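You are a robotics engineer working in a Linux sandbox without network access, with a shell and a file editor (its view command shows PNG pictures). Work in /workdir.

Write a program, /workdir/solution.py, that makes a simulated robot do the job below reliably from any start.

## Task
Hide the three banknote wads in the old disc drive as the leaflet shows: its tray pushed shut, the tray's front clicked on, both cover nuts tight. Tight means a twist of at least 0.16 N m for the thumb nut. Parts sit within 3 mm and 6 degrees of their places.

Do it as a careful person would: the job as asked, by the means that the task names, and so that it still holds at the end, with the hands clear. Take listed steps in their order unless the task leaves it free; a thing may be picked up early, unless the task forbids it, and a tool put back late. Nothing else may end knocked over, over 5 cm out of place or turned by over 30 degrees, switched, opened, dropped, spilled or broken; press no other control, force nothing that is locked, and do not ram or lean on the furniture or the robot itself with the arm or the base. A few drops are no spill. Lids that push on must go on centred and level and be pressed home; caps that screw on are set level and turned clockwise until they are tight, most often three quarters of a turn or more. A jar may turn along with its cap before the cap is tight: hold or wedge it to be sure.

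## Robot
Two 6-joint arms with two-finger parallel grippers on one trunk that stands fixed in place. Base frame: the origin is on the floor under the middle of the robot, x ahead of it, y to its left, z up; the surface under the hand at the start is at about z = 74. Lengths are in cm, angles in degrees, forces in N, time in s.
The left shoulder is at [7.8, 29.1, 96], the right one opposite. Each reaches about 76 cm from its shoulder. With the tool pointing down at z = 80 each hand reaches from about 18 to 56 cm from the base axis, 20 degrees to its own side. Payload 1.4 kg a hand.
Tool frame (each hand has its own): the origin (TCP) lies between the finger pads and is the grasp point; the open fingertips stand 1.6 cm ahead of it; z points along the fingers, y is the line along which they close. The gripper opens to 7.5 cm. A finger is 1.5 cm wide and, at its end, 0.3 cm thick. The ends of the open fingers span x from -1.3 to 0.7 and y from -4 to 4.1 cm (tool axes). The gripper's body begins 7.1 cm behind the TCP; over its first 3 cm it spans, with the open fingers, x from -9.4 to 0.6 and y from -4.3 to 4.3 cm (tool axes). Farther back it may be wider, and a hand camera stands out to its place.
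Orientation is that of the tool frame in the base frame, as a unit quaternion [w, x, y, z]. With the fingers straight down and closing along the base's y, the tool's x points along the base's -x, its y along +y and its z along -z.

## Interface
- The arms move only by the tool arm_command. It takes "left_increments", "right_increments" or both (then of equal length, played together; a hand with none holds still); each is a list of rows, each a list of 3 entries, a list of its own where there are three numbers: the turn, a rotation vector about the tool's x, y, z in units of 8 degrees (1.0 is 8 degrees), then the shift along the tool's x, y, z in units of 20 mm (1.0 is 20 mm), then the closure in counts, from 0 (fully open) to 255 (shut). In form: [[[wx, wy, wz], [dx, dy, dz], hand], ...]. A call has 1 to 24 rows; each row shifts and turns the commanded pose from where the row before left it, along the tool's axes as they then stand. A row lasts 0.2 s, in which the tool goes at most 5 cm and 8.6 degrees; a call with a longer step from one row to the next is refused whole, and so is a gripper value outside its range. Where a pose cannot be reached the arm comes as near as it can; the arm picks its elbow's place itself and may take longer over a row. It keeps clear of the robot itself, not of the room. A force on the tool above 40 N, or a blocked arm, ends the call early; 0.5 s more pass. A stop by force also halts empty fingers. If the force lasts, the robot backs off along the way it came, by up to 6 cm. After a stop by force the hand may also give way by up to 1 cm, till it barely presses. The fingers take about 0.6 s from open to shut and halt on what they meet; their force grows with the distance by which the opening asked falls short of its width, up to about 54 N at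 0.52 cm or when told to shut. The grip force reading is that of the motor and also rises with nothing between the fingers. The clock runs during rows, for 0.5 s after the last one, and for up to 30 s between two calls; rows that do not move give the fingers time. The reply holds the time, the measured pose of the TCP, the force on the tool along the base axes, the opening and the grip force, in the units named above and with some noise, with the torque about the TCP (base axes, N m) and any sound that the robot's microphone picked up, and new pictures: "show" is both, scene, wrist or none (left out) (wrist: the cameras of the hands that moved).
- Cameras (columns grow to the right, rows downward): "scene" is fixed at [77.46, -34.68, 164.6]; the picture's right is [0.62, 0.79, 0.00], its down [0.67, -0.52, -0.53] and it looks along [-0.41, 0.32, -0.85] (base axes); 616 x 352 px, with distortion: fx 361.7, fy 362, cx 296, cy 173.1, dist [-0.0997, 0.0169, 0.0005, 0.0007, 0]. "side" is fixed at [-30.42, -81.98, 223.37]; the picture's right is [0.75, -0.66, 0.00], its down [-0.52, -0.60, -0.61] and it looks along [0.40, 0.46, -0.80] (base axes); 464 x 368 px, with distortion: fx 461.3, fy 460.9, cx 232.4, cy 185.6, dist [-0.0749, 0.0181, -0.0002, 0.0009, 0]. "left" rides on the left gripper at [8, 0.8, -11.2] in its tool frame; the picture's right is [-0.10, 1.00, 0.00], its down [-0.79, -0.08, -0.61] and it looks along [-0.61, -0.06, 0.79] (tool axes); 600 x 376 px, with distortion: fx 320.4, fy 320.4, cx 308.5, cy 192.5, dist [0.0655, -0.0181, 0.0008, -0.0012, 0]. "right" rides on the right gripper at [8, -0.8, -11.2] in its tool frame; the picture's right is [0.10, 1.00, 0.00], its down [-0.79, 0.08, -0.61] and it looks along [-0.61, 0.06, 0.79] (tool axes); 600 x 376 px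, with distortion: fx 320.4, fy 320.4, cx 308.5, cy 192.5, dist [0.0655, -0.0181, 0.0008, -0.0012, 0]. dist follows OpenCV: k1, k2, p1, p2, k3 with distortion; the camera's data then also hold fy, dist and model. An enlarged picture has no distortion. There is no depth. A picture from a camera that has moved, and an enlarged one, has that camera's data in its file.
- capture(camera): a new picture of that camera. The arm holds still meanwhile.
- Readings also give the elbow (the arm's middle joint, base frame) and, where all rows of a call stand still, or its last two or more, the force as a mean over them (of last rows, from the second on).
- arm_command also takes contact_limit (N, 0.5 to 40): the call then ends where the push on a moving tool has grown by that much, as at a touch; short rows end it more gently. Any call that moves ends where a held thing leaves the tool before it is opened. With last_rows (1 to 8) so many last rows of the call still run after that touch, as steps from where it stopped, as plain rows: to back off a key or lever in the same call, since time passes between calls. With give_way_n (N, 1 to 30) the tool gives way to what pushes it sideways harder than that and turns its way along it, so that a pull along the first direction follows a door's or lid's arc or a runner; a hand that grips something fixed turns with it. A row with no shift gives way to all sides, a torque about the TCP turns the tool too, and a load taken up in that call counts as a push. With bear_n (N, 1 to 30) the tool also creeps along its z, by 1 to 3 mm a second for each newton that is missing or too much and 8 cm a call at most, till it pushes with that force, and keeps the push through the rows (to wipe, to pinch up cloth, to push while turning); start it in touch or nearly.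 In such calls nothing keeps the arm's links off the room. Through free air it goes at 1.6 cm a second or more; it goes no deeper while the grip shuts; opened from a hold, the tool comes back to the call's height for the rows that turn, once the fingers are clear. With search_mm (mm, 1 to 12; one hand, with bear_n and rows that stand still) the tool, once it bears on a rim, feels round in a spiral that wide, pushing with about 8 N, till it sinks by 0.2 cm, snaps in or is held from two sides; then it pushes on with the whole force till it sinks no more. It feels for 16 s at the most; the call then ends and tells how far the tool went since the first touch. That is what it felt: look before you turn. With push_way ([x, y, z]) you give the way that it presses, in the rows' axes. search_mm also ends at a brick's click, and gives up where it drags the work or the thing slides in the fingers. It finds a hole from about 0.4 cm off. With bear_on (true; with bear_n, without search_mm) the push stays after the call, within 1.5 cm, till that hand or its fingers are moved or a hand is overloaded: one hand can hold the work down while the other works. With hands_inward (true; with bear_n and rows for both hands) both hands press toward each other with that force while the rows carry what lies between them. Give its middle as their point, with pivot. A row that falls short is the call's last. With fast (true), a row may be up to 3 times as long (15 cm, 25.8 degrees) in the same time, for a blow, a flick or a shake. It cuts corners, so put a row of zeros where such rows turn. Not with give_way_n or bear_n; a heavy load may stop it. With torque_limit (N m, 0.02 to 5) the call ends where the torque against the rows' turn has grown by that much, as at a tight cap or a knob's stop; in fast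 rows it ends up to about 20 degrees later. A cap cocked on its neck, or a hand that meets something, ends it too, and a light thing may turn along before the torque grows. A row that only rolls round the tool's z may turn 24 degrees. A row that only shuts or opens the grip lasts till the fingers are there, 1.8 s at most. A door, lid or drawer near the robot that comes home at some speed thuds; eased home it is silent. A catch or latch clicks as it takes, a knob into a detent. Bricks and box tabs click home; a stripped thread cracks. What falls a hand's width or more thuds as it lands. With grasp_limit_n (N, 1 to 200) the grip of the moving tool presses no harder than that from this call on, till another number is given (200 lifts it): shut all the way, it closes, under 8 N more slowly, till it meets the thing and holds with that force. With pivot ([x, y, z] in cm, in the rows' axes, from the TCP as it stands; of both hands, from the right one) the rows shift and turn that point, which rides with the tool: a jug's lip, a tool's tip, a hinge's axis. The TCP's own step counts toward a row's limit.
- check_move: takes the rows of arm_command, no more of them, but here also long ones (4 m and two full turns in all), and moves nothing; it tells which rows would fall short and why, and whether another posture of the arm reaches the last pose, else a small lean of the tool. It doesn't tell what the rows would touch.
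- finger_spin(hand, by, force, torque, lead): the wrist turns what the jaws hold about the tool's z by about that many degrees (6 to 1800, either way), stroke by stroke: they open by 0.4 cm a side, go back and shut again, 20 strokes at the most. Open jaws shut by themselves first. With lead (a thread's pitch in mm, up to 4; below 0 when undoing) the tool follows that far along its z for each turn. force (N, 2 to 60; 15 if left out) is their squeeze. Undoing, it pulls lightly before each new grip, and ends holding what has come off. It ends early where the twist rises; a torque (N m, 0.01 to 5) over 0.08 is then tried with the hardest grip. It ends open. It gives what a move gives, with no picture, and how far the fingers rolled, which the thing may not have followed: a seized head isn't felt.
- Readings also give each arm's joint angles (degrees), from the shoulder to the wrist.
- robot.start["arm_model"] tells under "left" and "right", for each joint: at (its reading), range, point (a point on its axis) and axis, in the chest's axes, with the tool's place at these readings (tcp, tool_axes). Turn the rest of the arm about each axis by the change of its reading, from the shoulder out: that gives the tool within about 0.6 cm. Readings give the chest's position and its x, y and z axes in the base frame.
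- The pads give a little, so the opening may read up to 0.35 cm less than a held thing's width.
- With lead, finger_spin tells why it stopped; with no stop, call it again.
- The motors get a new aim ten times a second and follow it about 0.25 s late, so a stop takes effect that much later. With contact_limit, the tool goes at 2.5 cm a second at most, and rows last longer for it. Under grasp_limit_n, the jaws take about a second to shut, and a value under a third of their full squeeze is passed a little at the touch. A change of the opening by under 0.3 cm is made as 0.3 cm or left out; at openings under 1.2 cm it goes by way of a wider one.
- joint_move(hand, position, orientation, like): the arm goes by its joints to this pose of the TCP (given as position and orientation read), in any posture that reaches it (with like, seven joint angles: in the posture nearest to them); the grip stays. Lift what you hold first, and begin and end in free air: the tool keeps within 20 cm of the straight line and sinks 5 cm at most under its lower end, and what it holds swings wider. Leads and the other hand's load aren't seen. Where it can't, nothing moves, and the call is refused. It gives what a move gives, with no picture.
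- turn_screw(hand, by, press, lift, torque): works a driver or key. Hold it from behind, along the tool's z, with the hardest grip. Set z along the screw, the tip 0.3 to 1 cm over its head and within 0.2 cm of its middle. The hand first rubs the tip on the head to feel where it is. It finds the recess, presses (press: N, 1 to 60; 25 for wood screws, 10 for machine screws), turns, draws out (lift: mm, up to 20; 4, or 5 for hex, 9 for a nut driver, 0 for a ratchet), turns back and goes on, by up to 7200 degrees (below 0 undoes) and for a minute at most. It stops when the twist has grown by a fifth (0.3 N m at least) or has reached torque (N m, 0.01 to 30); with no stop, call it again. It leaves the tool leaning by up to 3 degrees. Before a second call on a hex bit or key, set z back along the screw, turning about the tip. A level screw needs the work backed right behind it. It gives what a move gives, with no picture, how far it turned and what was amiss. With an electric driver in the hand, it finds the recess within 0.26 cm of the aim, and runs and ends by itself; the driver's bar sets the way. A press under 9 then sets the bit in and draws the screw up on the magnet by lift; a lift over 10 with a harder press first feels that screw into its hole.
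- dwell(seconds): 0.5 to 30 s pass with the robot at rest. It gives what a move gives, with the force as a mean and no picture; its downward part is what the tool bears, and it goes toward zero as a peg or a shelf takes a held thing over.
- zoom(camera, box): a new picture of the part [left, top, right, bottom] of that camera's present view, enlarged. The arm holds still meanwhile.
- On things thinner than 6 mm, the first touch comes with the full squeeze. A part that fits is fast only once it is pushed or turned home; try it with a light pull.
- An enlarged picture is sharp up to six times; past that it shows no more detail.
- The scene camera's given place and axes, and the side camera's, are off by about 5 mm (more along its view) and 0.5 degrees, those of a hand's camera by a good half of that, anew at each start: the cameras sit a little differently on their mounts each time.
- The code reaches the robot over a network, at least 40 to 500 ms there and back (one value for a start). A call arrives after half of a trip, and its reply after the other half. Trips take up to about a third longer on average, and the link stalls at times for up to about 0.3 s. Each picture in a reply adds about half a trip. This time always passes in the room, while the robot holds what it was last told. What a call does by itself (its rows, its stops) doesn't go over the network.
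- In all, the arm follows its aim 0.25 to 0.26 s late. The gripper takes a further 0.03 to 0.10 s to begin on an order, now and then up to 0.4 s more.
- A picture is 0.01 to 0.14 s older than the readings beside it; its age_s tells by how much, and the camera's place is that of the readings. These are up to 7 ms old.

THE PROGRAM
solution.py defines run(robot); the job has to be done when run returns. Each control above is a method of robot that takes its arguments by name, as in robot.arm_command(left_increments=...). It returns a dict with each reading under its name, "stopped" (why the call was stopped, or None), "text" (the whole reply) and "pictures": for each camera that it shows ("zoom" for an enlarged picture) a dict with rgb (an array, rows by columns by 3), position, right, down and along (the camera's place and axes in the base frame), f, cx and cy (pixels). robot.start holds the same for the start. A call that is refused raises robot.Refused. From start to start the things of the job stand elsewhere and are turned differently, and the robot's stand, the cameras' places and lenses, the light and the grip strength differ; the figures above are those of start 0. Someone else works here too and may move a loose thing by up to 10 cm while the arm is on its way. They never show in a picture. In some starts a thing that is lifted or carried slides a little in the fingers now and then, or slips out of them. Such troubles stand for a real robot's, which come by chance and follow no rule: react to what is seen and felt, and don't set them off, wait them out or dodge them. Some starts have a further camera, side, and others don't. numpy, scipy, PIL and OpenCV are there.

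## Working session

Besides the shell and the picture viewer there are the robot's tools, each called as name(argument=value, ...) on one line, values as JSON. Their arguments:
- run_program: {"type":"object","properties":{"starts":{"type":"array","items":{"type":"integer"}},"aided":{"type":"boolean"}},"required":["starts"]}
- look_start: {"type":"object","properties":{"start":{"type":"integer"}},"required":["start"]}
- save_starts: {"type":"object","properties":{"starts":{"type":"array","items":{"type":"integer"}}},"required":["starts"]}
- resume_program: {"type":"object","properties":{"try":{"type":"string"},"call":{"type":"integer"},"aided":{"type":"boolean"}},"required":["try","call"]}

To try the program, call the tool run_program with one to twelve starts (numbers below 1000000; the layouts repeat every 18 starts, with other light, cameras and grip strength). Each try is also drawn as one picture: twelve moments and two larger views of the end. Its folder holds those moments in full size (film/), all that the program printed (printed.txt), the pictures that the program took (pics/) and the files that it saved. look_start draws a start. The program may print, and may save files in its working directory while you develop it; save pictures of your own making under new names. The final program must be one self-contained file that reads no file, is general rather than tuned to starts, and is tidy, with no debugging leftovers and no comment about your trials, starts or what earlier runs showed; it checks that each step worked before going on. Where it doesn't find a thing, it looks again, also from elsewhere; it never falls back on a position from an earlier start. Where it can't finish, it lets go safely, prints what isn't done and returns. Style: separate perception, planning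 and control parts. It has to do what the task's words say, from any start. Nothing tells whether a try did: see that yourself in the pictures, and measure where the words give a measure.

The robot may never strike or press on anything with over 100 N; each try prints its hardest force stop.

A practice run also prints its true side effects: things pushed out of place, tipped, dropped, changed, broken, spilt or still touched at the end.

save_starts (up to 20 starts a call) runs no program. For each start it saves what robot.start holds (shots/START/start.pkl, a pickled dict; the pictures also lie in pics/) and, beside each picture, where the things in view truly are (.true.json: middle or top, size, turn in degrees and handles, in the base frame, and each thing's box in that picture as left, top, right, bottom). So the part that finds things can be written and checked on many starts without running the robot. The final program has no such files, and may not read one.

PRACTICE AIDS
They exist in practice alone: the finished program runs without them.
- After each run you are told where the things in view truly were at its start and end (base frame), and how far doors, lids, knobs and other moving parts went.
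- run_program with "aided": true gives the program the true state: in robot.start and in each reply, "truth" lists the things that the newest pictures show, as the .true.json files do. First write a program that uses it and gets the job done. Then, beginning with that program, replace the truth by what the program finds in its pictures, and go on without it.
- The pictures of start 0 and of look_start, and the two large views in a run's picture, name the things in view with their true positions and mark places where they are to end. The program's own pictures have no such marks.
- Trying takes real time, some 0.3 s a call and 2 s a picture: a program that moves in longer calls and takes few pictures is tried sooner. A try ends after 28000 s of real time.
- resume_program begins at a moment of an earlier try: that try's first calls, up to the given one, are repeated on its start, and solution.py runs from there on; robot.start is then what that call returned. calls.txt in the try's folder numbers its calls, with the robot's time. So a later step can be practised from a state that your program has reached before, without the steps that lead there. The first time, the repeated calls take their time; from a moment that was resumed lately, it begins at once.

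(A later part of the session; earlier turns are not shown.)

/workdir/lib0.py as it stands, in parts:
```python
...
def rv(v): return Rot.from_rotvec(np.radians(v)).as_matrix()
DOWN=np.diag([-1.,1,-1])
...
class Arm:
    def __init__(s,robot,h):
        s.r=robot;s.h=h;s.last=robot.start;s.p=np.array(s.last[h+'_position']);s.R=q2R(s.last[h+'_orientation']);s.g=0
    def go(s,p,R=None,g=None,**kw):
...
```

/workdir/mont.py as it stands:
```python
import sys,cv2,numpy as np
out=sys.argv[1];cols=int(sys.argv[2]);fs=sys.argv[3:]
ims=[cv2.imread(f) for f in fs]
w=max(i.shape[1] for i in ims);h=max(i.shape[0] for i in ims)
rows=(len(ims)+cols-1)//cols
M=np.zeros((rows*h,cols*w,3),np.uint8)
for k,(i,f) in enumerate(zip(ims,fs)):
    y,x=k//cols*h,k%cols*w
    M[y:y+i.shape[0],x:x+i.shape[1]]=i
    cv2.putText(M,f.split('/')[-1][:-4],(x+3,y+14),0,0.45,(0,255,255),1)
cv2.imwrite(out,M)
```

View /workdir/v/a.png

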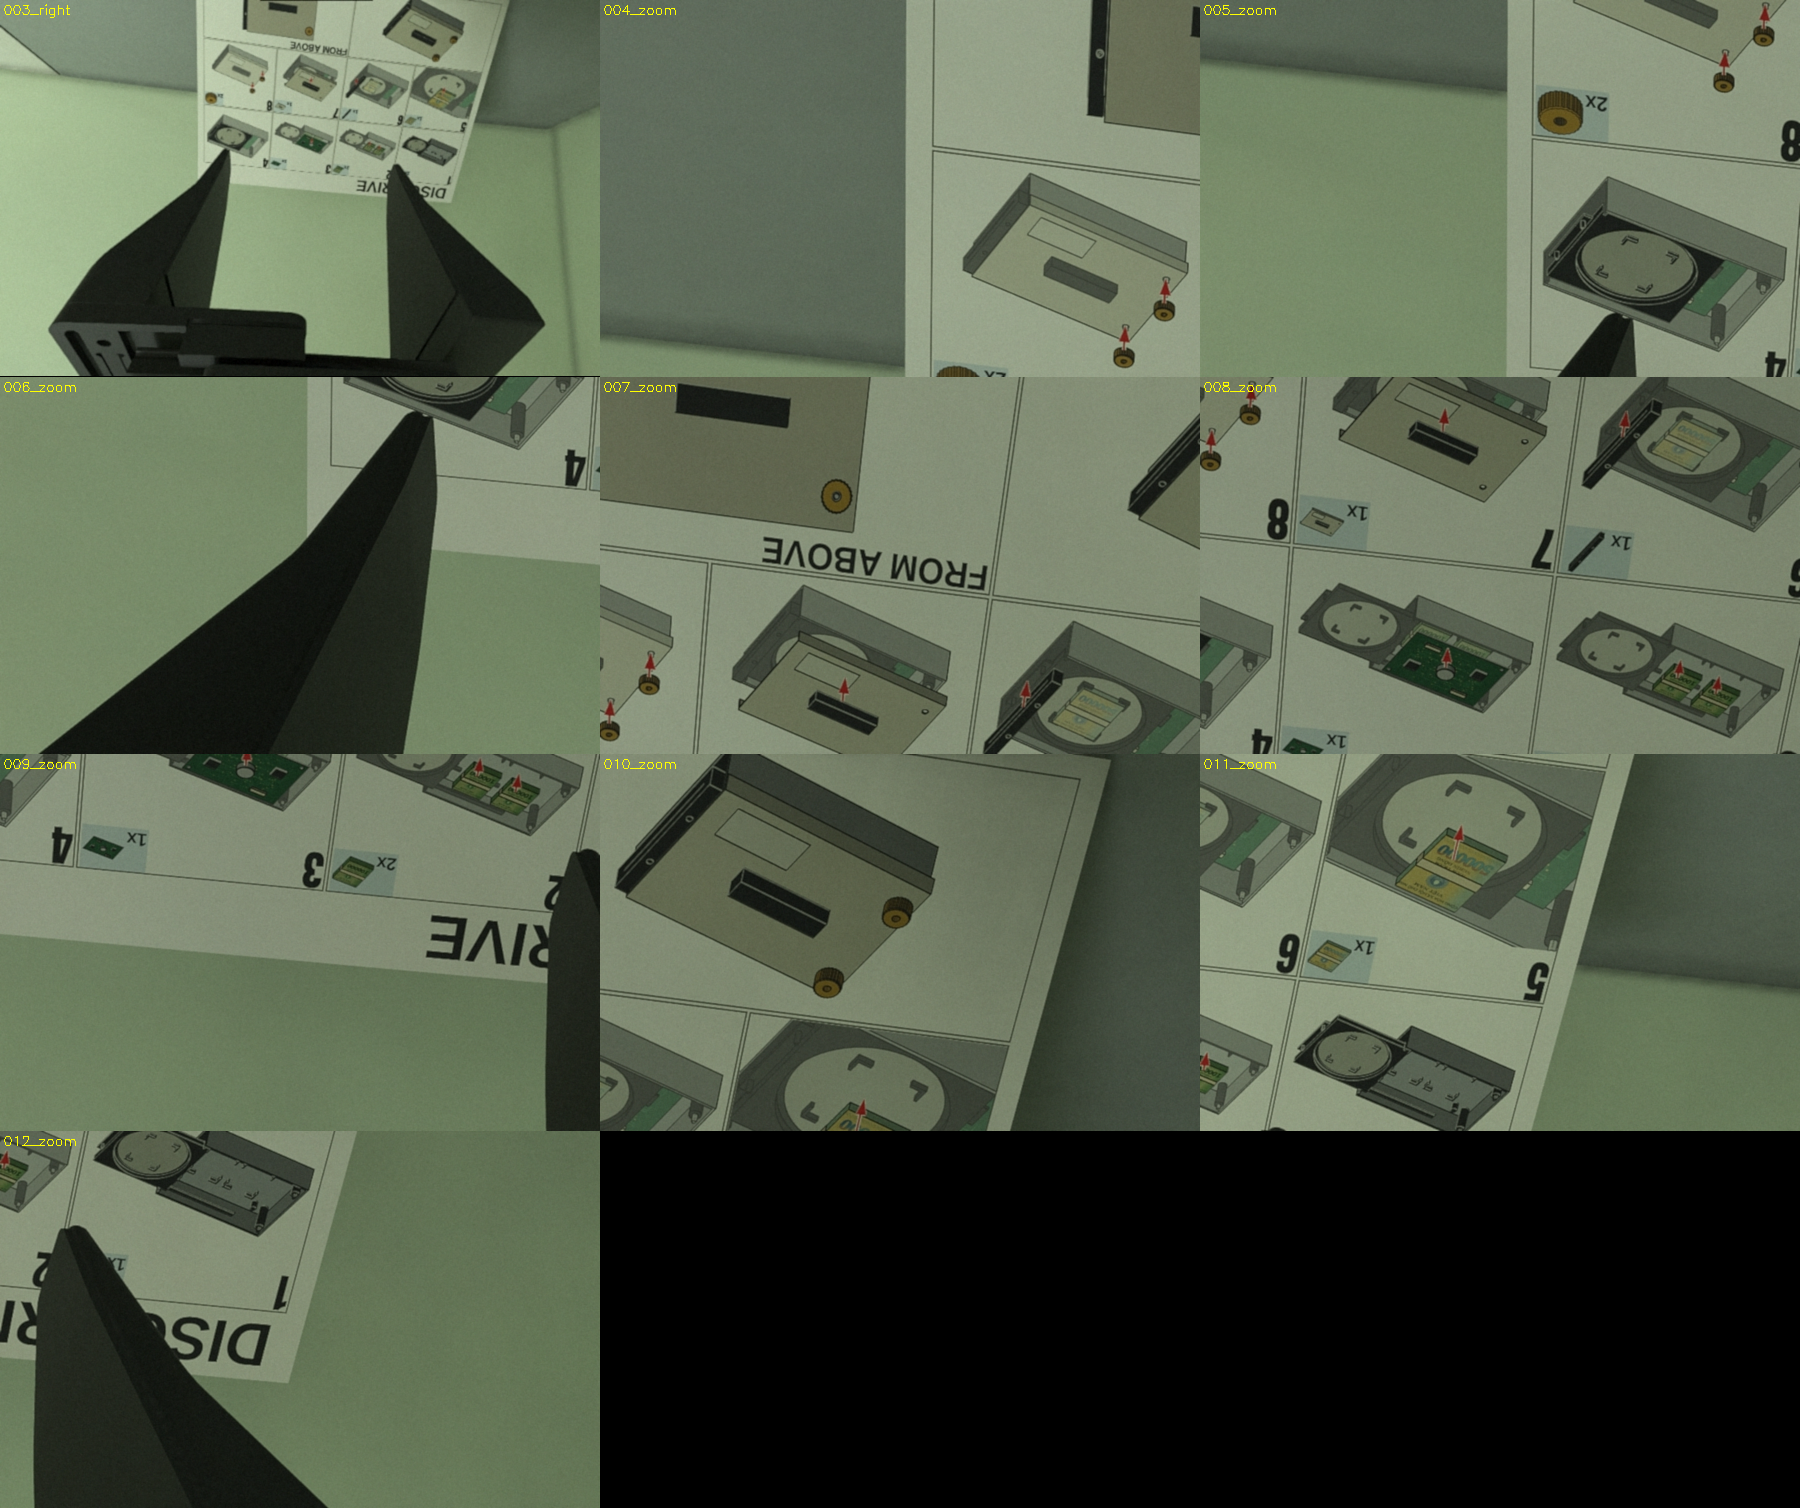

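```bash
cd /workdir; python3 - <<'E'
import json,pickle,cv2,numpy as np
ims=[]
for s in range(18):
    T={}
    d=pickle.load(open(f'shots/{s}/start.pkl','rb'))
    j=json.load(open(f'shots/{s}/pics/000_scene.true.json'))
    print('---',s,d['left_position'],d['right_position'],d['chest position'],list(d['pictures']),d['pictures']['scene']['position'],d['pictures']['scene']['rgb'].shape,d['pictures']['left']['rgb'].shape,d['pictures']['left']['f'],d['pictures']['right']['f'])
    print('; '.join(f"{t['name'].replace('banknote ','')} {t['centre']} {t.get('yaw',t.get('axis'))}" for t in sorted(j['things'],key=lambda t:t['name'])))
    ims.append(cv2.resize(d['pictures']['scene']['rgb'][...,::-1],(616,352)))
M=np.vstack([np.hstack(ims[i:i+3]) for i in range(0,18,3)])
cv2.imwrite('v/a.png',M[:352*3]);cv2.imwrite('v/b.png',M[352*3:])
E
```

```text
--- 0 [29.86, 14.84, 97.16] [31.38, -11.03, 97.13] [0.01, -0.01, 96.01] ['scene', 'right', 'left', 'side'] [ 77.46 -34.68 164.6 ] (352, 616, 3) (376, 600, 3) 320.4 320.4
blue parts board [39.8, 0.0, 74.8] -90.0; disc drive leaflet [70.6, 3.1, 87.3] -91.0; drive cover [45.3, 28.1, 76.1] -90.0; dummy circuit card [47.3, -30.5, 76.1] -90.0; green wad [30.6, 33.5, 75.3] -90.0; green wad [30.6, 24.5, 75.3] -90.0; old disc drive [43.3, 3.0, 77.3] -90.0; old drive tray [43.3, -12.8, 78.0] [0.0, -1.0, 0.0]; slim wad [32.3, -30.0, 75.8] -90.0; thumb nut [29.3, -10.5, 75.5] -90.0; thumb nut [30.8, -17.9, 75.5] 38.0; tray front [28.8, 4.8, 75.4] 13.0
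--- 1 [25.49, 9.33, 101.19] [32.48, -22.34, 100.25] [0.02, -0.01, 96.01] ['scene', 'right', 'left', 'side'] [ 60.65  38.31 163.  ] (352, 616, 3) (376, 600, 3) 320.4 320.4
blue parts board [34.8, -10.0, 74.8] -90.0; disc drive leaflet [65.4, 1.6, 87.3] -90.0; drive cover [40.3, 18.1, 76.1] -90.0; dummy circuit card [42.3, -40.5, 76.1] -90.0; green wad [25.6, 23.5, 75.3] -90.0; green wad [25.6, 14.5, 75.3] -90.0; old disc drive [38.3, -7.0, 77.3] -90.0; old drive tray [38.3, -22.8, 78.0] [0.0, -1.0, 0.0]; slim wad [27.3, -40.0, 75.8] -90.0; thumb nut [24.3, -20.5, 75.5] -90.0; thumb nut [24.3, -26.5, 75.5] -90.0; tray front [22.2, -7.7, 75.4] 70.0
--- 2 [25.87, 9.39, 100.8] [28.39, -17.58, 99.74] [-0.01, 0.0, 96.01] ['scene', 'right', 'left', 'side'] [ -15.84 -107.46  156.45] (352, 616, 3) (376, 600, 3) 320.4 320.4
blue parts board [44.8, -10.0, 74.8] -90.0; drive cover [50.3, 18.1, 76.1] -90.0; dummy circuit card [52.3, -40.5, 76.1] -90.0; green wad [36.3, 25.0, 75.3] -73.0; green wad [34.2, 15.5, 75.3] 95.0; old disc drive [48.3, -7.0, 77.3] -90.0; old drive tray [48.3, -22.8, 78.0] [0.0, -1.0, 0.0]; slim wad [37.3, -40.0, 75.8] -90.0; thumb nut [34.3, -20.5, 75.5] -90.0; thumb nut [34.3, -26.5, 75.5] -90.0; tray front [34.2, -7.0, 75.6] 180.0
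--- 3 [33.88, 20.56, 97.06] [31.46, -11.36, 97.08] [-0.0, -0.02, 96.0] ['scene', 'right', 'left', 'side'] [ 86.26  22.9  166.85] (352, 616, 3) (376, 600, 3) 320.4 320.4
blue parts board [44.8, 0.0, 74.8] -90.0; disc drive leaflet [75.1, 8.2, 87.3] -85.0; drive cover [50.3, 28.1, 76.1] -90.0; dummy circuit card [52.3, -30.5, 76.1] -90.0; green wad [36.4, 35.1, 75.3] -104.0; green wad [37.0, 24.3, 75.3] 171.0; old disc drive [48.3, 3.0, 77.3] -90.0; old drive tray [48.3, -12.8, 78.0] [0.0, -1.0, 0.0]; slim wad [37.3, -30.0, 75.8] -90.0; thumb nut [34.3, -10.5, 75.5] -90.0; thumb nut [35.0, -17.3, 75.5] 96.0; tray front [34.1, 3.0, 75.6] -180.0
--- 4 [27.9, 18.42, 100.2] [29.03, -41.79, 96.7] [0.0, 0.01, 96.01] ['scene', 'right', 'left', 'side'] [ 87.41  34.46 163.46] (352, 616, 3) (376, 600, 3) 320.4 320.4
backup drive box [52.8, -70.2, 75.6] -90.0; blue parts board [49.8, 5.0, 74.8] -90.0; drive cover [55.3, 33.2, 76.1] -90.0; dummy circuit card [57.3, -25.5, 76.1] -90.0; green wad [40.6, 38.5, 75.3] -90.0; green wad [40.0, 31.1, 75.3] 83.0; old disc drive [53.3, 8.0, 77.3] -90.0; old drive tray [53.3, -7.8, 78.0] [0.0, -1.0, 0.0]; slim wad [42.3, -25.0, 75.8] -90.0; thumb nut [38.3, -4.0, 75.5] 31.0; thumb nut [37.6, -10.7, 75.5] -13.0; tray front [39.1, 8.0, 75.6] -180.0
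--- 5 [26.62, 6.62, 97.14] [29.52, -15.0, 100.97] [0.01, 0.0, 96.01] ['scene', 'right', 'left', 'side'] [ 96.52 -60.1  146.96] (352, 616, 3) (376, 600, 3) 320.4 320.4
blue parts board [49.8, -10.0, 74.8] -90.0; drive cover [55.3, 18.2, 76.1] -90.0; dummy circuit card [57.3, -40.5, 76.1] -90.0; green wad [40.3, 25.4, 75.3] -81.0; green wad [41.5, 12.6, 75.3] 144.0; old disc drive [53.3, -7.0, 77.3] -90.0; old drive tray [53.3, -22.8, 78.0] [0.0, -1.0, 0.0]; slim wad [42.3, -40.0, 75.8] -90.0; thumb nut [41.0, -22.5, 75.5] 96.0; thumb nut [39.3, -26.5, 75.5] -90.0; tray front [39.2, -7.0, 75.6] -180.0
--- 6 [33.08, 21.6, 99.19] [30.55, -13.02, 100.46] [0.01, -0.01, 96.0] ['scene', 'right', 'left', 'side'] [ 91.59   3.94 166.39] (352, 616, 3) (376, 600, 3) 320.4 320.4
blue parts board [44.8, 0.0, 74.8] -90.0; drive cover [50.3, 28.1, 76.1] -90.0; dummy circuit card [52.3, -30.5, 76.1] -90.0; green wad [34.3, 33.5, 75.3] 1.0; green wad [34.4, 22.6, 75.3] -128.0; old disc drive [48.3, 3.0, 77.3] -90.0; old drive tray [48.3, -12.8, 78.0] [0.0, -1.0, 0.0]; slim wad [37.3, -30.0, 75.8] -90.0; thumb nut [34.0, -12.5, 75.5] -166.0; thumb nut [34.3, -16.5, 75.5] -90.0; tray front [33.0, 3.0, 75.4] 130.0
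--- 7 [30.77, 12.66, 97.1] [30.03, -14.36, 97.03] [-0.01, -0.01, 96.02] ['scene', 'right', 'left', 'side'] [ 63.46 -99.7  170.71] (352, 616, 3) (376, 600, 3) 320.4 320.4
blue parts board [39.8, -5.0, 74.8] -90.0; disc drive leaflet [69.1, -12.2, 87.3] -96.0; drive cover [45.3, 23.1, 76.1] -90.0; dummy circuit card [47.3, -35.5, 76.1] -90.0; green wad [30.6, 28.5, 75.3] -90.0; green wad [30.6, 19.5, 75.3] -90.0; old disc drive [43.3, -2.0, 77.3] -90.0; old drive tray [43.3, -17.8, 78.0] [0.0, -1.0, 0.0]; slim wad [32.3, -35.0, 75.8] -90.0; thumb nut [29.3, -15.5, 75.5] -90.0; thumb nut [29.3, -21.5, 75.5] -90.0; tray front [27.5, -3.4, 75.4] -86.0
--- 8 [31.67, 11.1, 97.07] [27.92, -18.15, 103.28] [-0.02, 0.01, 95.99] ['scene', 'right', 'left', 'side'] [ -20.4  -102.97  156.74] (352, 616, 3) (376, 600, 3) 320.4 320.4
blue parts board [44.8, -10.0, 74.8] -90.0; drive cover [50.3, 18.1, 76.1] -90.0; dummy circuit card [52.3, -40.5, 76.1] -90.0; green wad [36.7, 23.5, 75.3] -94.0; green wad [35.6, 14.5, 75.3] -90.0; old disc drive [48.3, -7.0, 77.3] -90.0; old drive tray [48.3, -22.8, 78.0] [0.0, -1.0, 0.0]; slim wad [37.3, -40.0, 75.8] -90.0; thumb nut [34.3, -20.5, 75.5] -90.0; thumb nut [34.3, -26.5, 75.5] -90.0; tray front [34.2, -7.0, 75.6] 180.0
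--- 9 [30.26, 13.7, 97.06] [31.01, -12.06, 97.1] [-0.01, -0.0, 95.99] ['scene', 'right', 'left', 'side'] [ 83.92 -66.04 142.73] (352, 616, 3) (376, 600, 3) 320.4 320.4
blue parts board [44.8, -5.0, 74.8] -90.0; drive cover [50.3, 23.1, 76.1] -90.0; dummy circuit card [52.3, -35.5, 76.1] -90.0; green wad [35.6, 28.5, 75.3] -90.0; green wad [35.6, 19.5, 75.3] -90.0; old disc drive [48.3, -2.0, 77.3] -90.0; old drive tray [48.3, -17.8, 78.0] [0.0, -1.0, 0.0]; slim wad [37.3, -35.0, 75.8] -90.0; thumb nut [34.3, -15.5, 75.5] -90.0; thumb nut [32.7, -21.1, 75.5] -90.0; tray front [34.2, -2.0, 75.6] 180.0
--- 10 [26.49, 6.4, 97.17] [29.86, -14.78, 97.1] [-0.01, -0.01, 95.99] ['scene', 'right', 'left', 'side'] [  5.58 -73.71 148.28] (352, 616, 3) (376, 600, 3) 320.4 320.4
blue parts board [49.8, -10.0, 74.8] -90.0; drive cover [55.3, 18.2, 76.1] -90.0; dummy circuit card [57.3, -40.5, 76.1] -90.0; green wad [41.3, 22.7, 75.3] 77.0; green wad [40.6, 14.5, 75.3] -90.0; old disc drive [53.3, -7.0, 77.3] -90.0; old drive tray [53.3, -22.8, 78.0] [0.0, -1.0, 0.0]; slim wad [42.3, -40.0, 75.8] -90.0; thumb nut [40.5, -22.0, 75.5] 178.0; thumb nut [39.3, -26.5, 75.5] -90.0; tray front [40.6, -8.1, 75.4] -25.0
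--- 11 [27.02, 4.66, 97.18] [29.94, -25.61, 97.09] [0.0, -0.02, 96.01] ['scene', 'right', 'left', 'side'] [  15.31 -119.39  161.22] (352, 616, 3) (376, 600, 3) 320.4 320.4
blue parts board [39.8, -15.0, 74.8] -90.0; disc drive leaflet [69.9, -15.3, 87.3] -80.0; drive cover [45.3, 13.1, 76.1] -90.0; dummy circuit card [47.3, -45.5, 76.1] -90.0; green wad [28.7, 17.6, 75.3] -47.0; green wad [30.6, 9.5, 75.3] -90.0; old disc drive [43.3, -12.0, 77.3] -90.0; old drive tray [43.3, -27.8, 78.0] [0.0, -1.0, 0.0]; slim wad [32.3, -45.0, 75.8] -90.0; thumb nut [29.3, -25.5, 75.5] -90.0; thumb nut [29.3, -31.5, 75.5] -90.0; tray front [29.2, -12.0, 75.6] -180.0
--- 12 [26.52, 7.01, 97.21] [32.67, -22.01, 97.06] [-0.0, 0.01, 96.01] ['scene', 'right', 'left', 'side'] [ 14.36 -86.09 140.01] (352, 616, 3) (376, 600, 3) 320.4 320.4
blue parts board [39.8, -10.0, 74.8] -90.0; disc drive leaflet [70.6, -10.9, 87.3] -86.0; drive cover [45.3, 18.1, 76.1] -90.0; dummy circuit card [47.3, -40.5, 76.1] -90.0; green wad [28.7, 23.5, 75.3] 134.0; green wad [30.6, 14.5, 75.3] -90.0; old disc drive [43.3, -7.0, 77.3] -90.0; old drive tray [43.3, -22.8, 78.0] [0.0, -1.0, 0.0]; slim wad [32.3, -40.0, 75.8] -90.0; thumb nut [29.3, -20.5, 75.5] -90.0; thumb nut [29.3, -26.5, 75.5] -90.0; tray front [29.2, -7.0, 75.6] 180.0
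--- 13 [30.13, 14.6, 97.1] [27.75, -43.95, 96.82] [0.01, -0.03, 96.01] ['scene', 'right', 'left', 'side'] [ 75.1  -66.74 148.35] (352, 616, 3) (376, 600, 3) 320.4 320.4
blue parts board [49.8, 0.0, 74.8] -90.0; drive cover [55.3, 28.1, 76.1] -90.0; dummy circuit card [57.3, -30.5, 76.1] -90.0; green wad [38.7, 35.1, 75.3] 30.0; green wad [38.8, 23.1, 75.3] -10.0; old disc drive [53.3, 3.0, 77.3] -90.0; old drive tray [53.3, -12.8, 78.0] [0.0, -1.0, 0.0]; slim wad [42.3, -30.0, 75.8] -90.0; thumb nut [39.3, -10.5, 75.5] -90.0; thumb nut [37.8, -18.1, 75.5] 55.0; tray front [39.2, 3.0, 75.6] 180.0
--- 14 [30.16, 14.03, 99.96] [27.66, -44.11, 96.78] [-0.01, 0.0, 95.99] ['scene', 'right', 'left', 'side'] [ 82.22 -48.55 161.42] (352, 616, 3) (376, 600, 3) 320.4 320.4
blue parts board [49.8, 0.0, 74.8] -90.0; drive cover [55.3, 28.1, 76.1] -90.0; dummy circuit card [57.3, -30.5, 76.1] -90.0; green wad [40.6, 33.5, 75.3] -90.0; green wad [41.8, 22.5, 75.3] 52.0; old disc drive [53.3, 3.0, 77.3] -90.0; old drive tray [53.3, -12.8, 78.0] [0.0, -1.0, 0.0]; slim wad [42.3, -30.0, 75.8] -90.0; thumb nut [39.3, -10.5, 75.5] -90.0; thumb nut [40.4, -18.3, 75.5] -76.0; tray front [39.8, 4.9, 75.4] -7.0
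--- 15 [29.18, 16.11, 102.28] [30.88, -12.41, 97.16] [-0.02, 0.01, 95.98] ['scene', 'right', 'left', 'side'] [  18.42 -103.65  162.35] (352, 616, 3) (376, 600, 3) 320.4 320.4
blue parts board [44.8, 0.0, 74.8] -90.0; drive cover [50.3, 28.1, 76.1] -90.0; dummy circuit card [52.3, -30.5, 76.1] -90.0; green wad [34.1, 35.3, 75.3] 147.0; green wad [33.6, 23.7, 75.3] 17.0; old disc drive [48.3, 3.0, 77.3] -90.0; old drive tray [48.3, -12.8, 78.0] [0.0, -1.0, 0.0]; slim wad [37.3, -30.0, 75.8] -90.0; thumb nut [33.9, -11.6, 75.5] 93.0; thumb nut [34.3, -16.5, 75.5] -90.0; tray front [34.2, 3.0, 75.6] 180.0
--- 16 [25.44, 9.53, 100.43] [31.8, -10.49, 97.1] [0.0, 0.0, 96.0] ['scene', 'right', 'left', 'side'] [ -4.21 -99.   163.08] (352, 616, 3) (376, 600, 3) 320.4 320.4
blue parts board [49.8, -5.0, 74.8] -90.0; drive cover [55.3, 23.2, 76.1] -90.0; dummy circuit card [57.3, -35.5, 76.1] -90.0; green wad [40.6, 28.5, 75.3] -90.0; green wad [40.6, 19.5, 75.3] -90.0; old disc drive [53.3, -2.0, 77.3] -90.0; old drive tray [53.3, -17.8, 78.0] [0.0, -1.0, 0.0]; slim wad [42.3, -35.0, 75.8] -90.0; thumb nut [39.3, -15.5, 75.5] -90.0; thumb nut [39.4, -20.4, 75.5] -93.0; tray front [39.2, -2.0, 75.6] -180.0
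--- 17 [30.73, 12.09, 97.16] [30.15, -14.02, 97.08] [0.01, -0.0, 95.99] ['scene', 'right', 'left', 'side'] [  0.47 -69.68 147.17] (352, 616, 3) (376, 600, 3) 320.4 320.4
blue parts board [49.8, -10.0, 74.8] -90.0; drive cover [55.3, 18.2, 76.1] -90.0; dummy circuit card [57.3, -40.5, 76.1] -90.0; green wad [40.6, 23.5, 75.3] -90.0; green wad [40.6, 14.5, 75.3] -90.0; old disc drive [53.3, -7.0, 77.3] -90.0; old drive tray [53.3, -22.8, 78.0] [0.0, -1.0, 0.0]; slim wad [42.3, -40.0, 75.8] -90.0; thumb nut [39.3, -20.5, 75.5] -90.0; thumb nut [37.8, -25.6, 75.5] -67.0; tray front [39.2, -7.0, 75.6] -180.0
```

View /workdir/v/a.png

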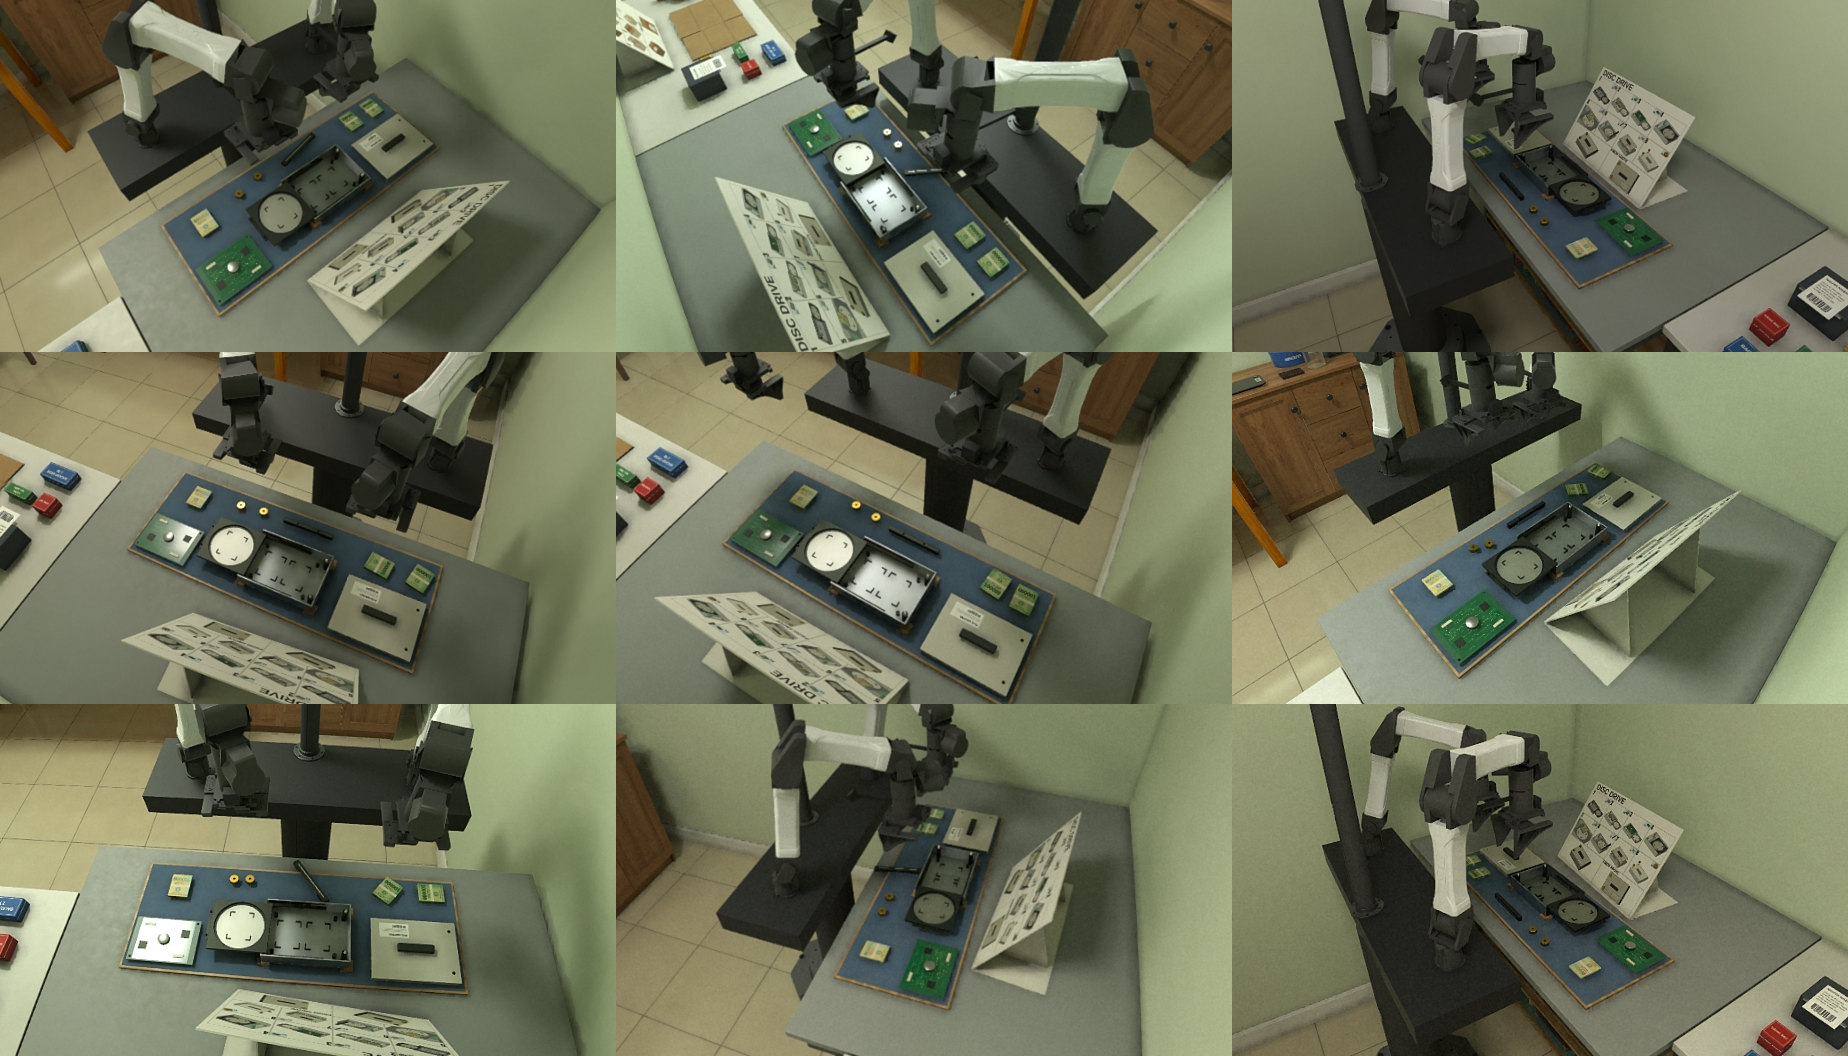

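View /workdir/v/b.png

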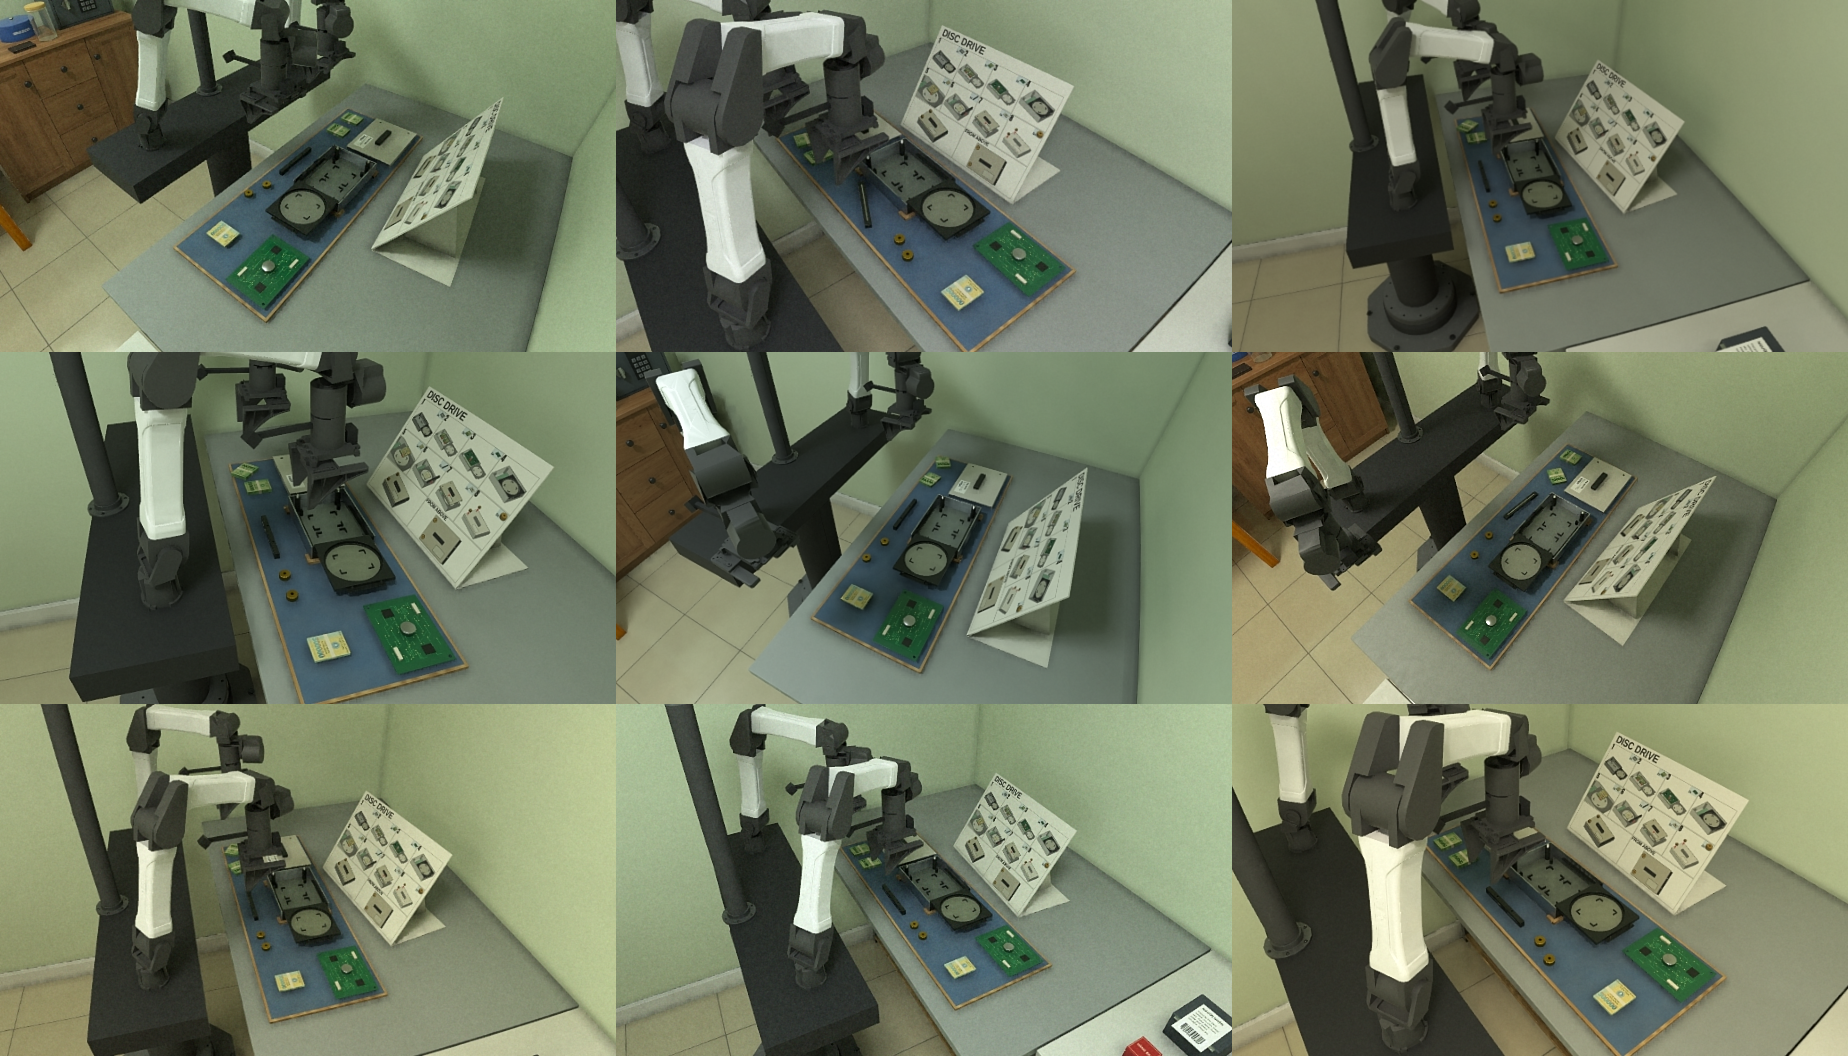

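```bash
cd /workdir; python3 - <<'E'
import json
for s in range(18):
    j=json.load(open(f'shots/{s}/pics/000_scene.true.json'))
    for t in j['things']:
        if t['name']=='tray front' : print(s,t)
        elif t.get('tilt',0)!=0: print('TILT',s,t)
E
cat lib0.py > solution.py; cat >> solution.py <<'E'
import pickle
def run(robot):
    L=Arm(robot,'left');R=Arm(robot,'right')
    out=[]
    def shot(A,tag,zooms=()):
        r=robot.capture(camera=A.h)
        out.append((tag,A.h,r['pictures'][A.h],A.last))
        for b in zooms:
            z=robot.zoom(camera=A.h,box=b)
            out.append((tag+'z',A.h,z['pictures']['zoom'],A.last))
    Z=[[150,0,450,188]]
    L.go([25,35,100],DOWN)
    R.go([44,3,92],rv([0,15,0])@DOWN);shot(R,'drive',Z)
    R.go([47,0,90],rv([0,0,60])@rv([0,10,0])@DOWN);shot(R,'drive60',Z)
    R.go([44,-15,88],rv([0,0,85])@DOWN);shot(R,'tray85',Z)
    R.go([44,-14,88],rv([0,15,0])@DOWN);shot(R,'tray',Z)
    R.go([49,-30,86],rv([0,15,0])@DOWN);shot(R,'card',Z)
    R.go([49,-29,84],rv([0,0,60])@DOWN);shot(R,'card60',Z)
    R.go([36,-30,82],DOWN);shot(R,'slim',Z)
    R.go([33,-14,82],DOWN);shot(R,'nuts',Z)
    R.go([32,3,84],DOWN);shot(R,'front',Z)
    R.go([30,-30,98],DOWN)
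    L.go([47,28,90],rv([0,15,0])@DOWN);shot(L,'cover',Z)
    L.go([47,24,90],rv([0,0,-60])@DOWN);shot(L,'cover-60',Z)
    L.go([47,2,90],rv([0,0,-80])@DOWN);shot(L,'drive-80',Z)
    L.go([34,29,84],DOWN);shot(L,'wads',Z)
    pickle.dump(out,open('views.pkl','wb'))
E
```

```text
0 {'name': 'tray front', 'centre': [28.8, 4.8, 75.4], 'size': [1.2, 14.4, 1.6], 'yaw': 13.0, 'tilt': 90, 'foot_top_z': [74.8, 76.0], 'box': [281, 132, 316, 168]}
1 {'name': 'tray front', 'centre': [22.2, -7.7, 75.4], 'size': [1.2, 14.4, 1.6], 'yaw': 70.0, 'tilt': 90, 'foot_top_z': [74.8, 76.0], 'box': [288, 168, 332, 177]}
2 {'name': 'tray front', 'centre': [34.2, -7.0, 75.6], 'size': [1.2, 14.4, 1.6], 'yaw': 180.0, 'tilt': 0, 'foot_top_z': [74.8, 76.4], 'box': [267, 172, 292, 201]}
3 {'name': 'tray front', 'centre': [34.1, 3.0, 75.6], 'size': [1.2, 14.4, 1.6], 'yaw': -180.0, 'tilt': 0, 'foot_top_z': [74.8, 76.4], 'box': [283, 165, 333, 189]}
4 {'name': 'tray front', 'centre': [39.1, 8.0, 75.6], 'size': [1.2, 14.4, 1.6], 'yaw': -180.0, 'tilt': 0, 'foot_top_z': [74.8, 76.4], 'box': [272, 173, 324, 203]}
5 {'name': 'tray front', 'centre': [39.2, -7.0, 75.6], 'size': [1.2, 14.4, 1.6], 'yaw': -180.0, 'tilt': 0, 'foot_top_z': [74.8, 76.4], 'box': [275, 149, 314, 177]}
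6 {'name': 'tray front', 'centre': [33.0, 3.0, 75.4], 'size': [1.2, 14.4, 1.6], 'yaw': 130.0, 'tilt': 90, 'foot_top_z': [74.8, 76.0], 'box': [293, 156, 329, 198]}
7 {'name': 'tray front', 'centre': [27.5, -3.4, 75.4], 'size': [1.2, 14.4, 1.6], 'yaw': -86.0, 'tilt': 90, 'foot_top_z': [74.8, 76.0], 'box': [258, 161, 304, 170]}
8 {'name': 'tray front', 'centre': [34.2, -7.0, 75.6], 'size': [1.2, 14.4, 1.6], 'yaw': 180.0, 'tilt': 0, 'foot_top_z': [74.8, 76.4], 'box': [263, 188, 290, 218]}
9 {'name': 'tray front', 'centre': [34.2, -2.0, 75.6], 'size': [1.2, 14.4, 1.6], 'yaw': 180.0, 'tilt': 0, 'foot_top_z': [74.8, 76.4], 'box': [279, 146, 312, 176]}
10 {'name': 'tray front', 'centre': [40.6, -8.1, 75.4], 'size': [1.2, 14.4, 1.6], 'yaw': -25.0, 'tilt': 90, 'foot_top_z': [74.8, 76.0], 'box': [241, 181, 256, 229]}
11 {'name': 'tray front', 'centre': [29.2, -12.0, 75.6], 'size': [1.2, 14.4, 1.6], 'yaw': -180.0, 'tilt': 0, 'foot_top_z': [74.8, 76.4], 'box': [246, 160, 258, 193]}
12 {'name': 'tray front', 'centre': [29.2, -7.0, 75.6], 'size': [1.2, 14.4, 1.6], 'yaw': 180.0, 'tilt': 0, 'foot_top_z': [74.8, 76.4], 'box': [261, 163, 280, 207]}
13 {'name': 'tray front', 'centre': [39.2, 3.0, 75.6], 'size': [1.2, 14.4, 1.6], 'yaw': 180.0, 'tilt': 0, 'foot_top_z': [74.8, 76.4], 'box': [277, 147, 301, 179]}
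14 {'name': 'tray front', 'centre': [39.8, 4.9, 75.4], 'size': [1.2, 14.4, 1.6], 'yaw': -7.0, 'tilt': 90, 'foot_top_z': [74.8, 76.0], 'box': [272, 139, 306, 168]}
15 {'name': 'tray front', 'centre': [34.2, 3.0, 75.6], 'size': [1.2, 14.4, 1.6], 'yaw': 180.0, 'tilt': 0, 'foot_top_z': [74.8, 76.4], 'box': [246, 187, 258, 217]}
16 {'name': 'tray front', 'centre': [39.2, -2.0, 75.6], 'size': [1.2, 14.4, 1.6], 'yaw': -180.0, 'tilt': 0, 'foot_top_z': [74.8, 76.4], 'box': [266, 180, 290, 212]}
17 {'name': 'tray front', 'centre': [39.2, -7.0, 75.6], 'size': [1.2, 14.4, 1.6], 'yaw': -180.0, 'tilt': 0, 'foot_top_z': [74.8, 76.4], 'box': [254, 182, 292, 224]}
```

run_program(starts=[0])

```text
start 0: the program ran to its end; ended at 40 s after 41 calls; force stops 0; side effects: none; picture: runs/005_start0/film.png
truly, at the start (base frame, cm): green banknote wad middle [30.6, 33.5, 75.3], turned -90.0 degrees; green banknote wad middle [30.6, 24.5, 75.3], turned -90.0 degrees; dummy circuit card middle [47.3, -30.5, 76.1], turned -90.0 degrees; slim banknote wad middle [32.3, -30.0, 75.8], turned -90.0 degrees; drive cover middle [45.3, 28.1, 76.1], turned -90.0 degrees; tray front middle [28.8, 4.8, 75.4], turned 13.0 degrees; thumb nut middle [29.3, -10.5, 75.5], turned -90.0 degrees; thumb nut middle [30.8, -17.9, 75.5], turned 38.0 degrees; old drive tray middle [43.3, -12.8, 78.0], slid to 12.5 (shut 0.0, open 12.5); blue parts board middle [39.8, 0.0, 74.8], turned -90.0 degrees; old disc drive middle [43.3, 3.0, 77.3], turned -90.0 degrees; disc drive leaflet middle [70.6, 3.1, 87.3], turned -91.0 degrees
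truly, at the end (base frame, cm): green banknote wad middle [30.6, 33.5, 75.3], turned -90.0 degrees; green banknote wad middle [30.6, 24.5, 75.3], turned -90.0 degrees; dummy circuit card middle [47.3, -30.5, 76.1], turned -90.0 degrees; slim banknote wad middle [32.3, -30.0, 75.8], turned -90.0 degrees; drive cover middle [45.3, 28.1, 76.1], turned -90.0 degrees; tray front middle [28.8, 4.8, 75.4], turned 13.0 degrees; thumb nut middle [29.3, -10.5, 75.5], turned -90.0 degrees; thumb nut middle [30.8, -17.9, 75.5], turned 38.0 degrees; old disc drive middle [43.3, 3.0, 77.3], turned -90.0 degrees; blue parts board middle [39.8, 0.0, 74.8], turned -90.0 degrees; old drive tray middle [43.3, -12.8, 78.0], slid to 12.5 (shut 0.0, open 12.5)
truly, parts that move: old drive tray slides from 0 (shut) to 125 (open) mm: 125 at the start, 125 to 125 on the way, 125 at the end
left cmd [ 25.  35. 100.] err [-0.07  0.1  -0.16] [0.34 0.46 0.11] None [0.0, 0.1, -0.1]
right cmd [44.  3. 92.] err [-7.22 -8.51  3.15] [ 0.17 -9.61  0.44] None [-3.4, -2.3, -0.9]
right cmd [47.  0. 90.] err [-7.56 -8.24  2.73] [ 0.53 -8.01 -3.47] None [4.6, 3.1, 0.9]
right cmd [ 44. -15.  88.] err [-7.84 -8.13  2.47] [ 0.27 -8.78 -2.88] None [2.3, 1.2, 0.9]
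right cmd [ 44. -14.  88.] err [-8.02 -8.18  2.6 ] [ 0.43 -9.5  -2.02] None [-2.5, -1.3, -1.1]
right cmd [ 49. -30.  86.] err [-8.49 -8.07  3.24] [ 0.89 -9.61 -2.89] None [-4.0, 0.4, 0.3]
right cmd [ 49. -29.  84.] err [-8.08 -8.61  2.82] [ 0.39 -8.25 -3.52] None [1.3, -1.7, -0.6]
right cmd [ 36. -30.  82.] err [-7.64 -7.74  1.12] [ 0.57 -8.37 -2.18] None [2.2, 0.0, -0.7]
right cmd [ 33. -14.  82.] err [-7.11 -7.53  0.97] [ 1.26 -8.6  -2.41] None [-1.5, -1.0, 0.7]
right cmd [32.  3. 84.] err [-6.4  -7.55  1.2 ] [ 1.61 -8.83 -2.52] None [-2.3, -3.5, -0.2]
right cmd [ 30. -30.  98.] err [-10.18  -7.38  -0.34] [ 0.57 -8.83 -2.75] None [-0.4, 1.5, -1.9]
left cmd [47. 28. 90.] err [-4.04  1.54  1.78] [ 0.2  -3.64 -0.26] None [-4.2, -0.3, -2.2]
left cmd [47. 24. 90.] err [-4.05  1.28  1.32] [ 0.42 -2.49  0.61] None [1.2, 0.2, -0.3]
left cmd [47.  2. 90.] err [-3.99  1.03  2.04] [-0.52 -3.3  -0.18] None [-3.7, 4.1, -2.4]
left cmd [34. 29. 84.] err [-3.71  1.32  0.91] [ 0.34 -2.64 -0.8 ] None [2.4, 0.3, -0.6]
```

```bash
cd /workdir; ls runs/005_start0 runs/005_start0/pics | tr '\n' ' '; python3 mont.py v/a.png 3 $(ls runs/005_start0/pics/*zoom.png | head -12)
```

```text
runs/005_start0: calls.txt film film.png pics printed.txt solution.py views.pkl  runs/005_start0/pics: 000_left.json 000_left.png 000_right.json 000_right.png 000_scene.json 000_scene.png 000_side.json 000_side.png 003_right.json 003_right.png 004_zoom.json 004_zoom.png 007_right.json 007_right.png 008_zoom.json 008_zoom.png 010_right.json 010_right.png 011_zoom.json 011_zoom.png 014_right.json 014_right.png 015_zoom.json 015_zoom.png 017_right.json 017_right.png 018_zoom.json 018_zoom.png 021_right.json 021_right.png 022_zoom.json 022_zoom.png 024_right.json 024_right.png 025_zoom.json 025_zoom.png 027_right.json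 027_right.png 028_zoom.json 028_zoom.png 031_right.json 031_right.png 032_zoom.json 032_zoom.png 036_left.json 036_left.png 037_zoom.json 037_zoom.png 039_left.json 039_left.png 040_zoom.json 040_zoom.png 043_left.json 043_left.png 044_zoom.json 044_zoom.png 046_left.json 046_left.png 047_zoom.json 047_zoom.png 
```

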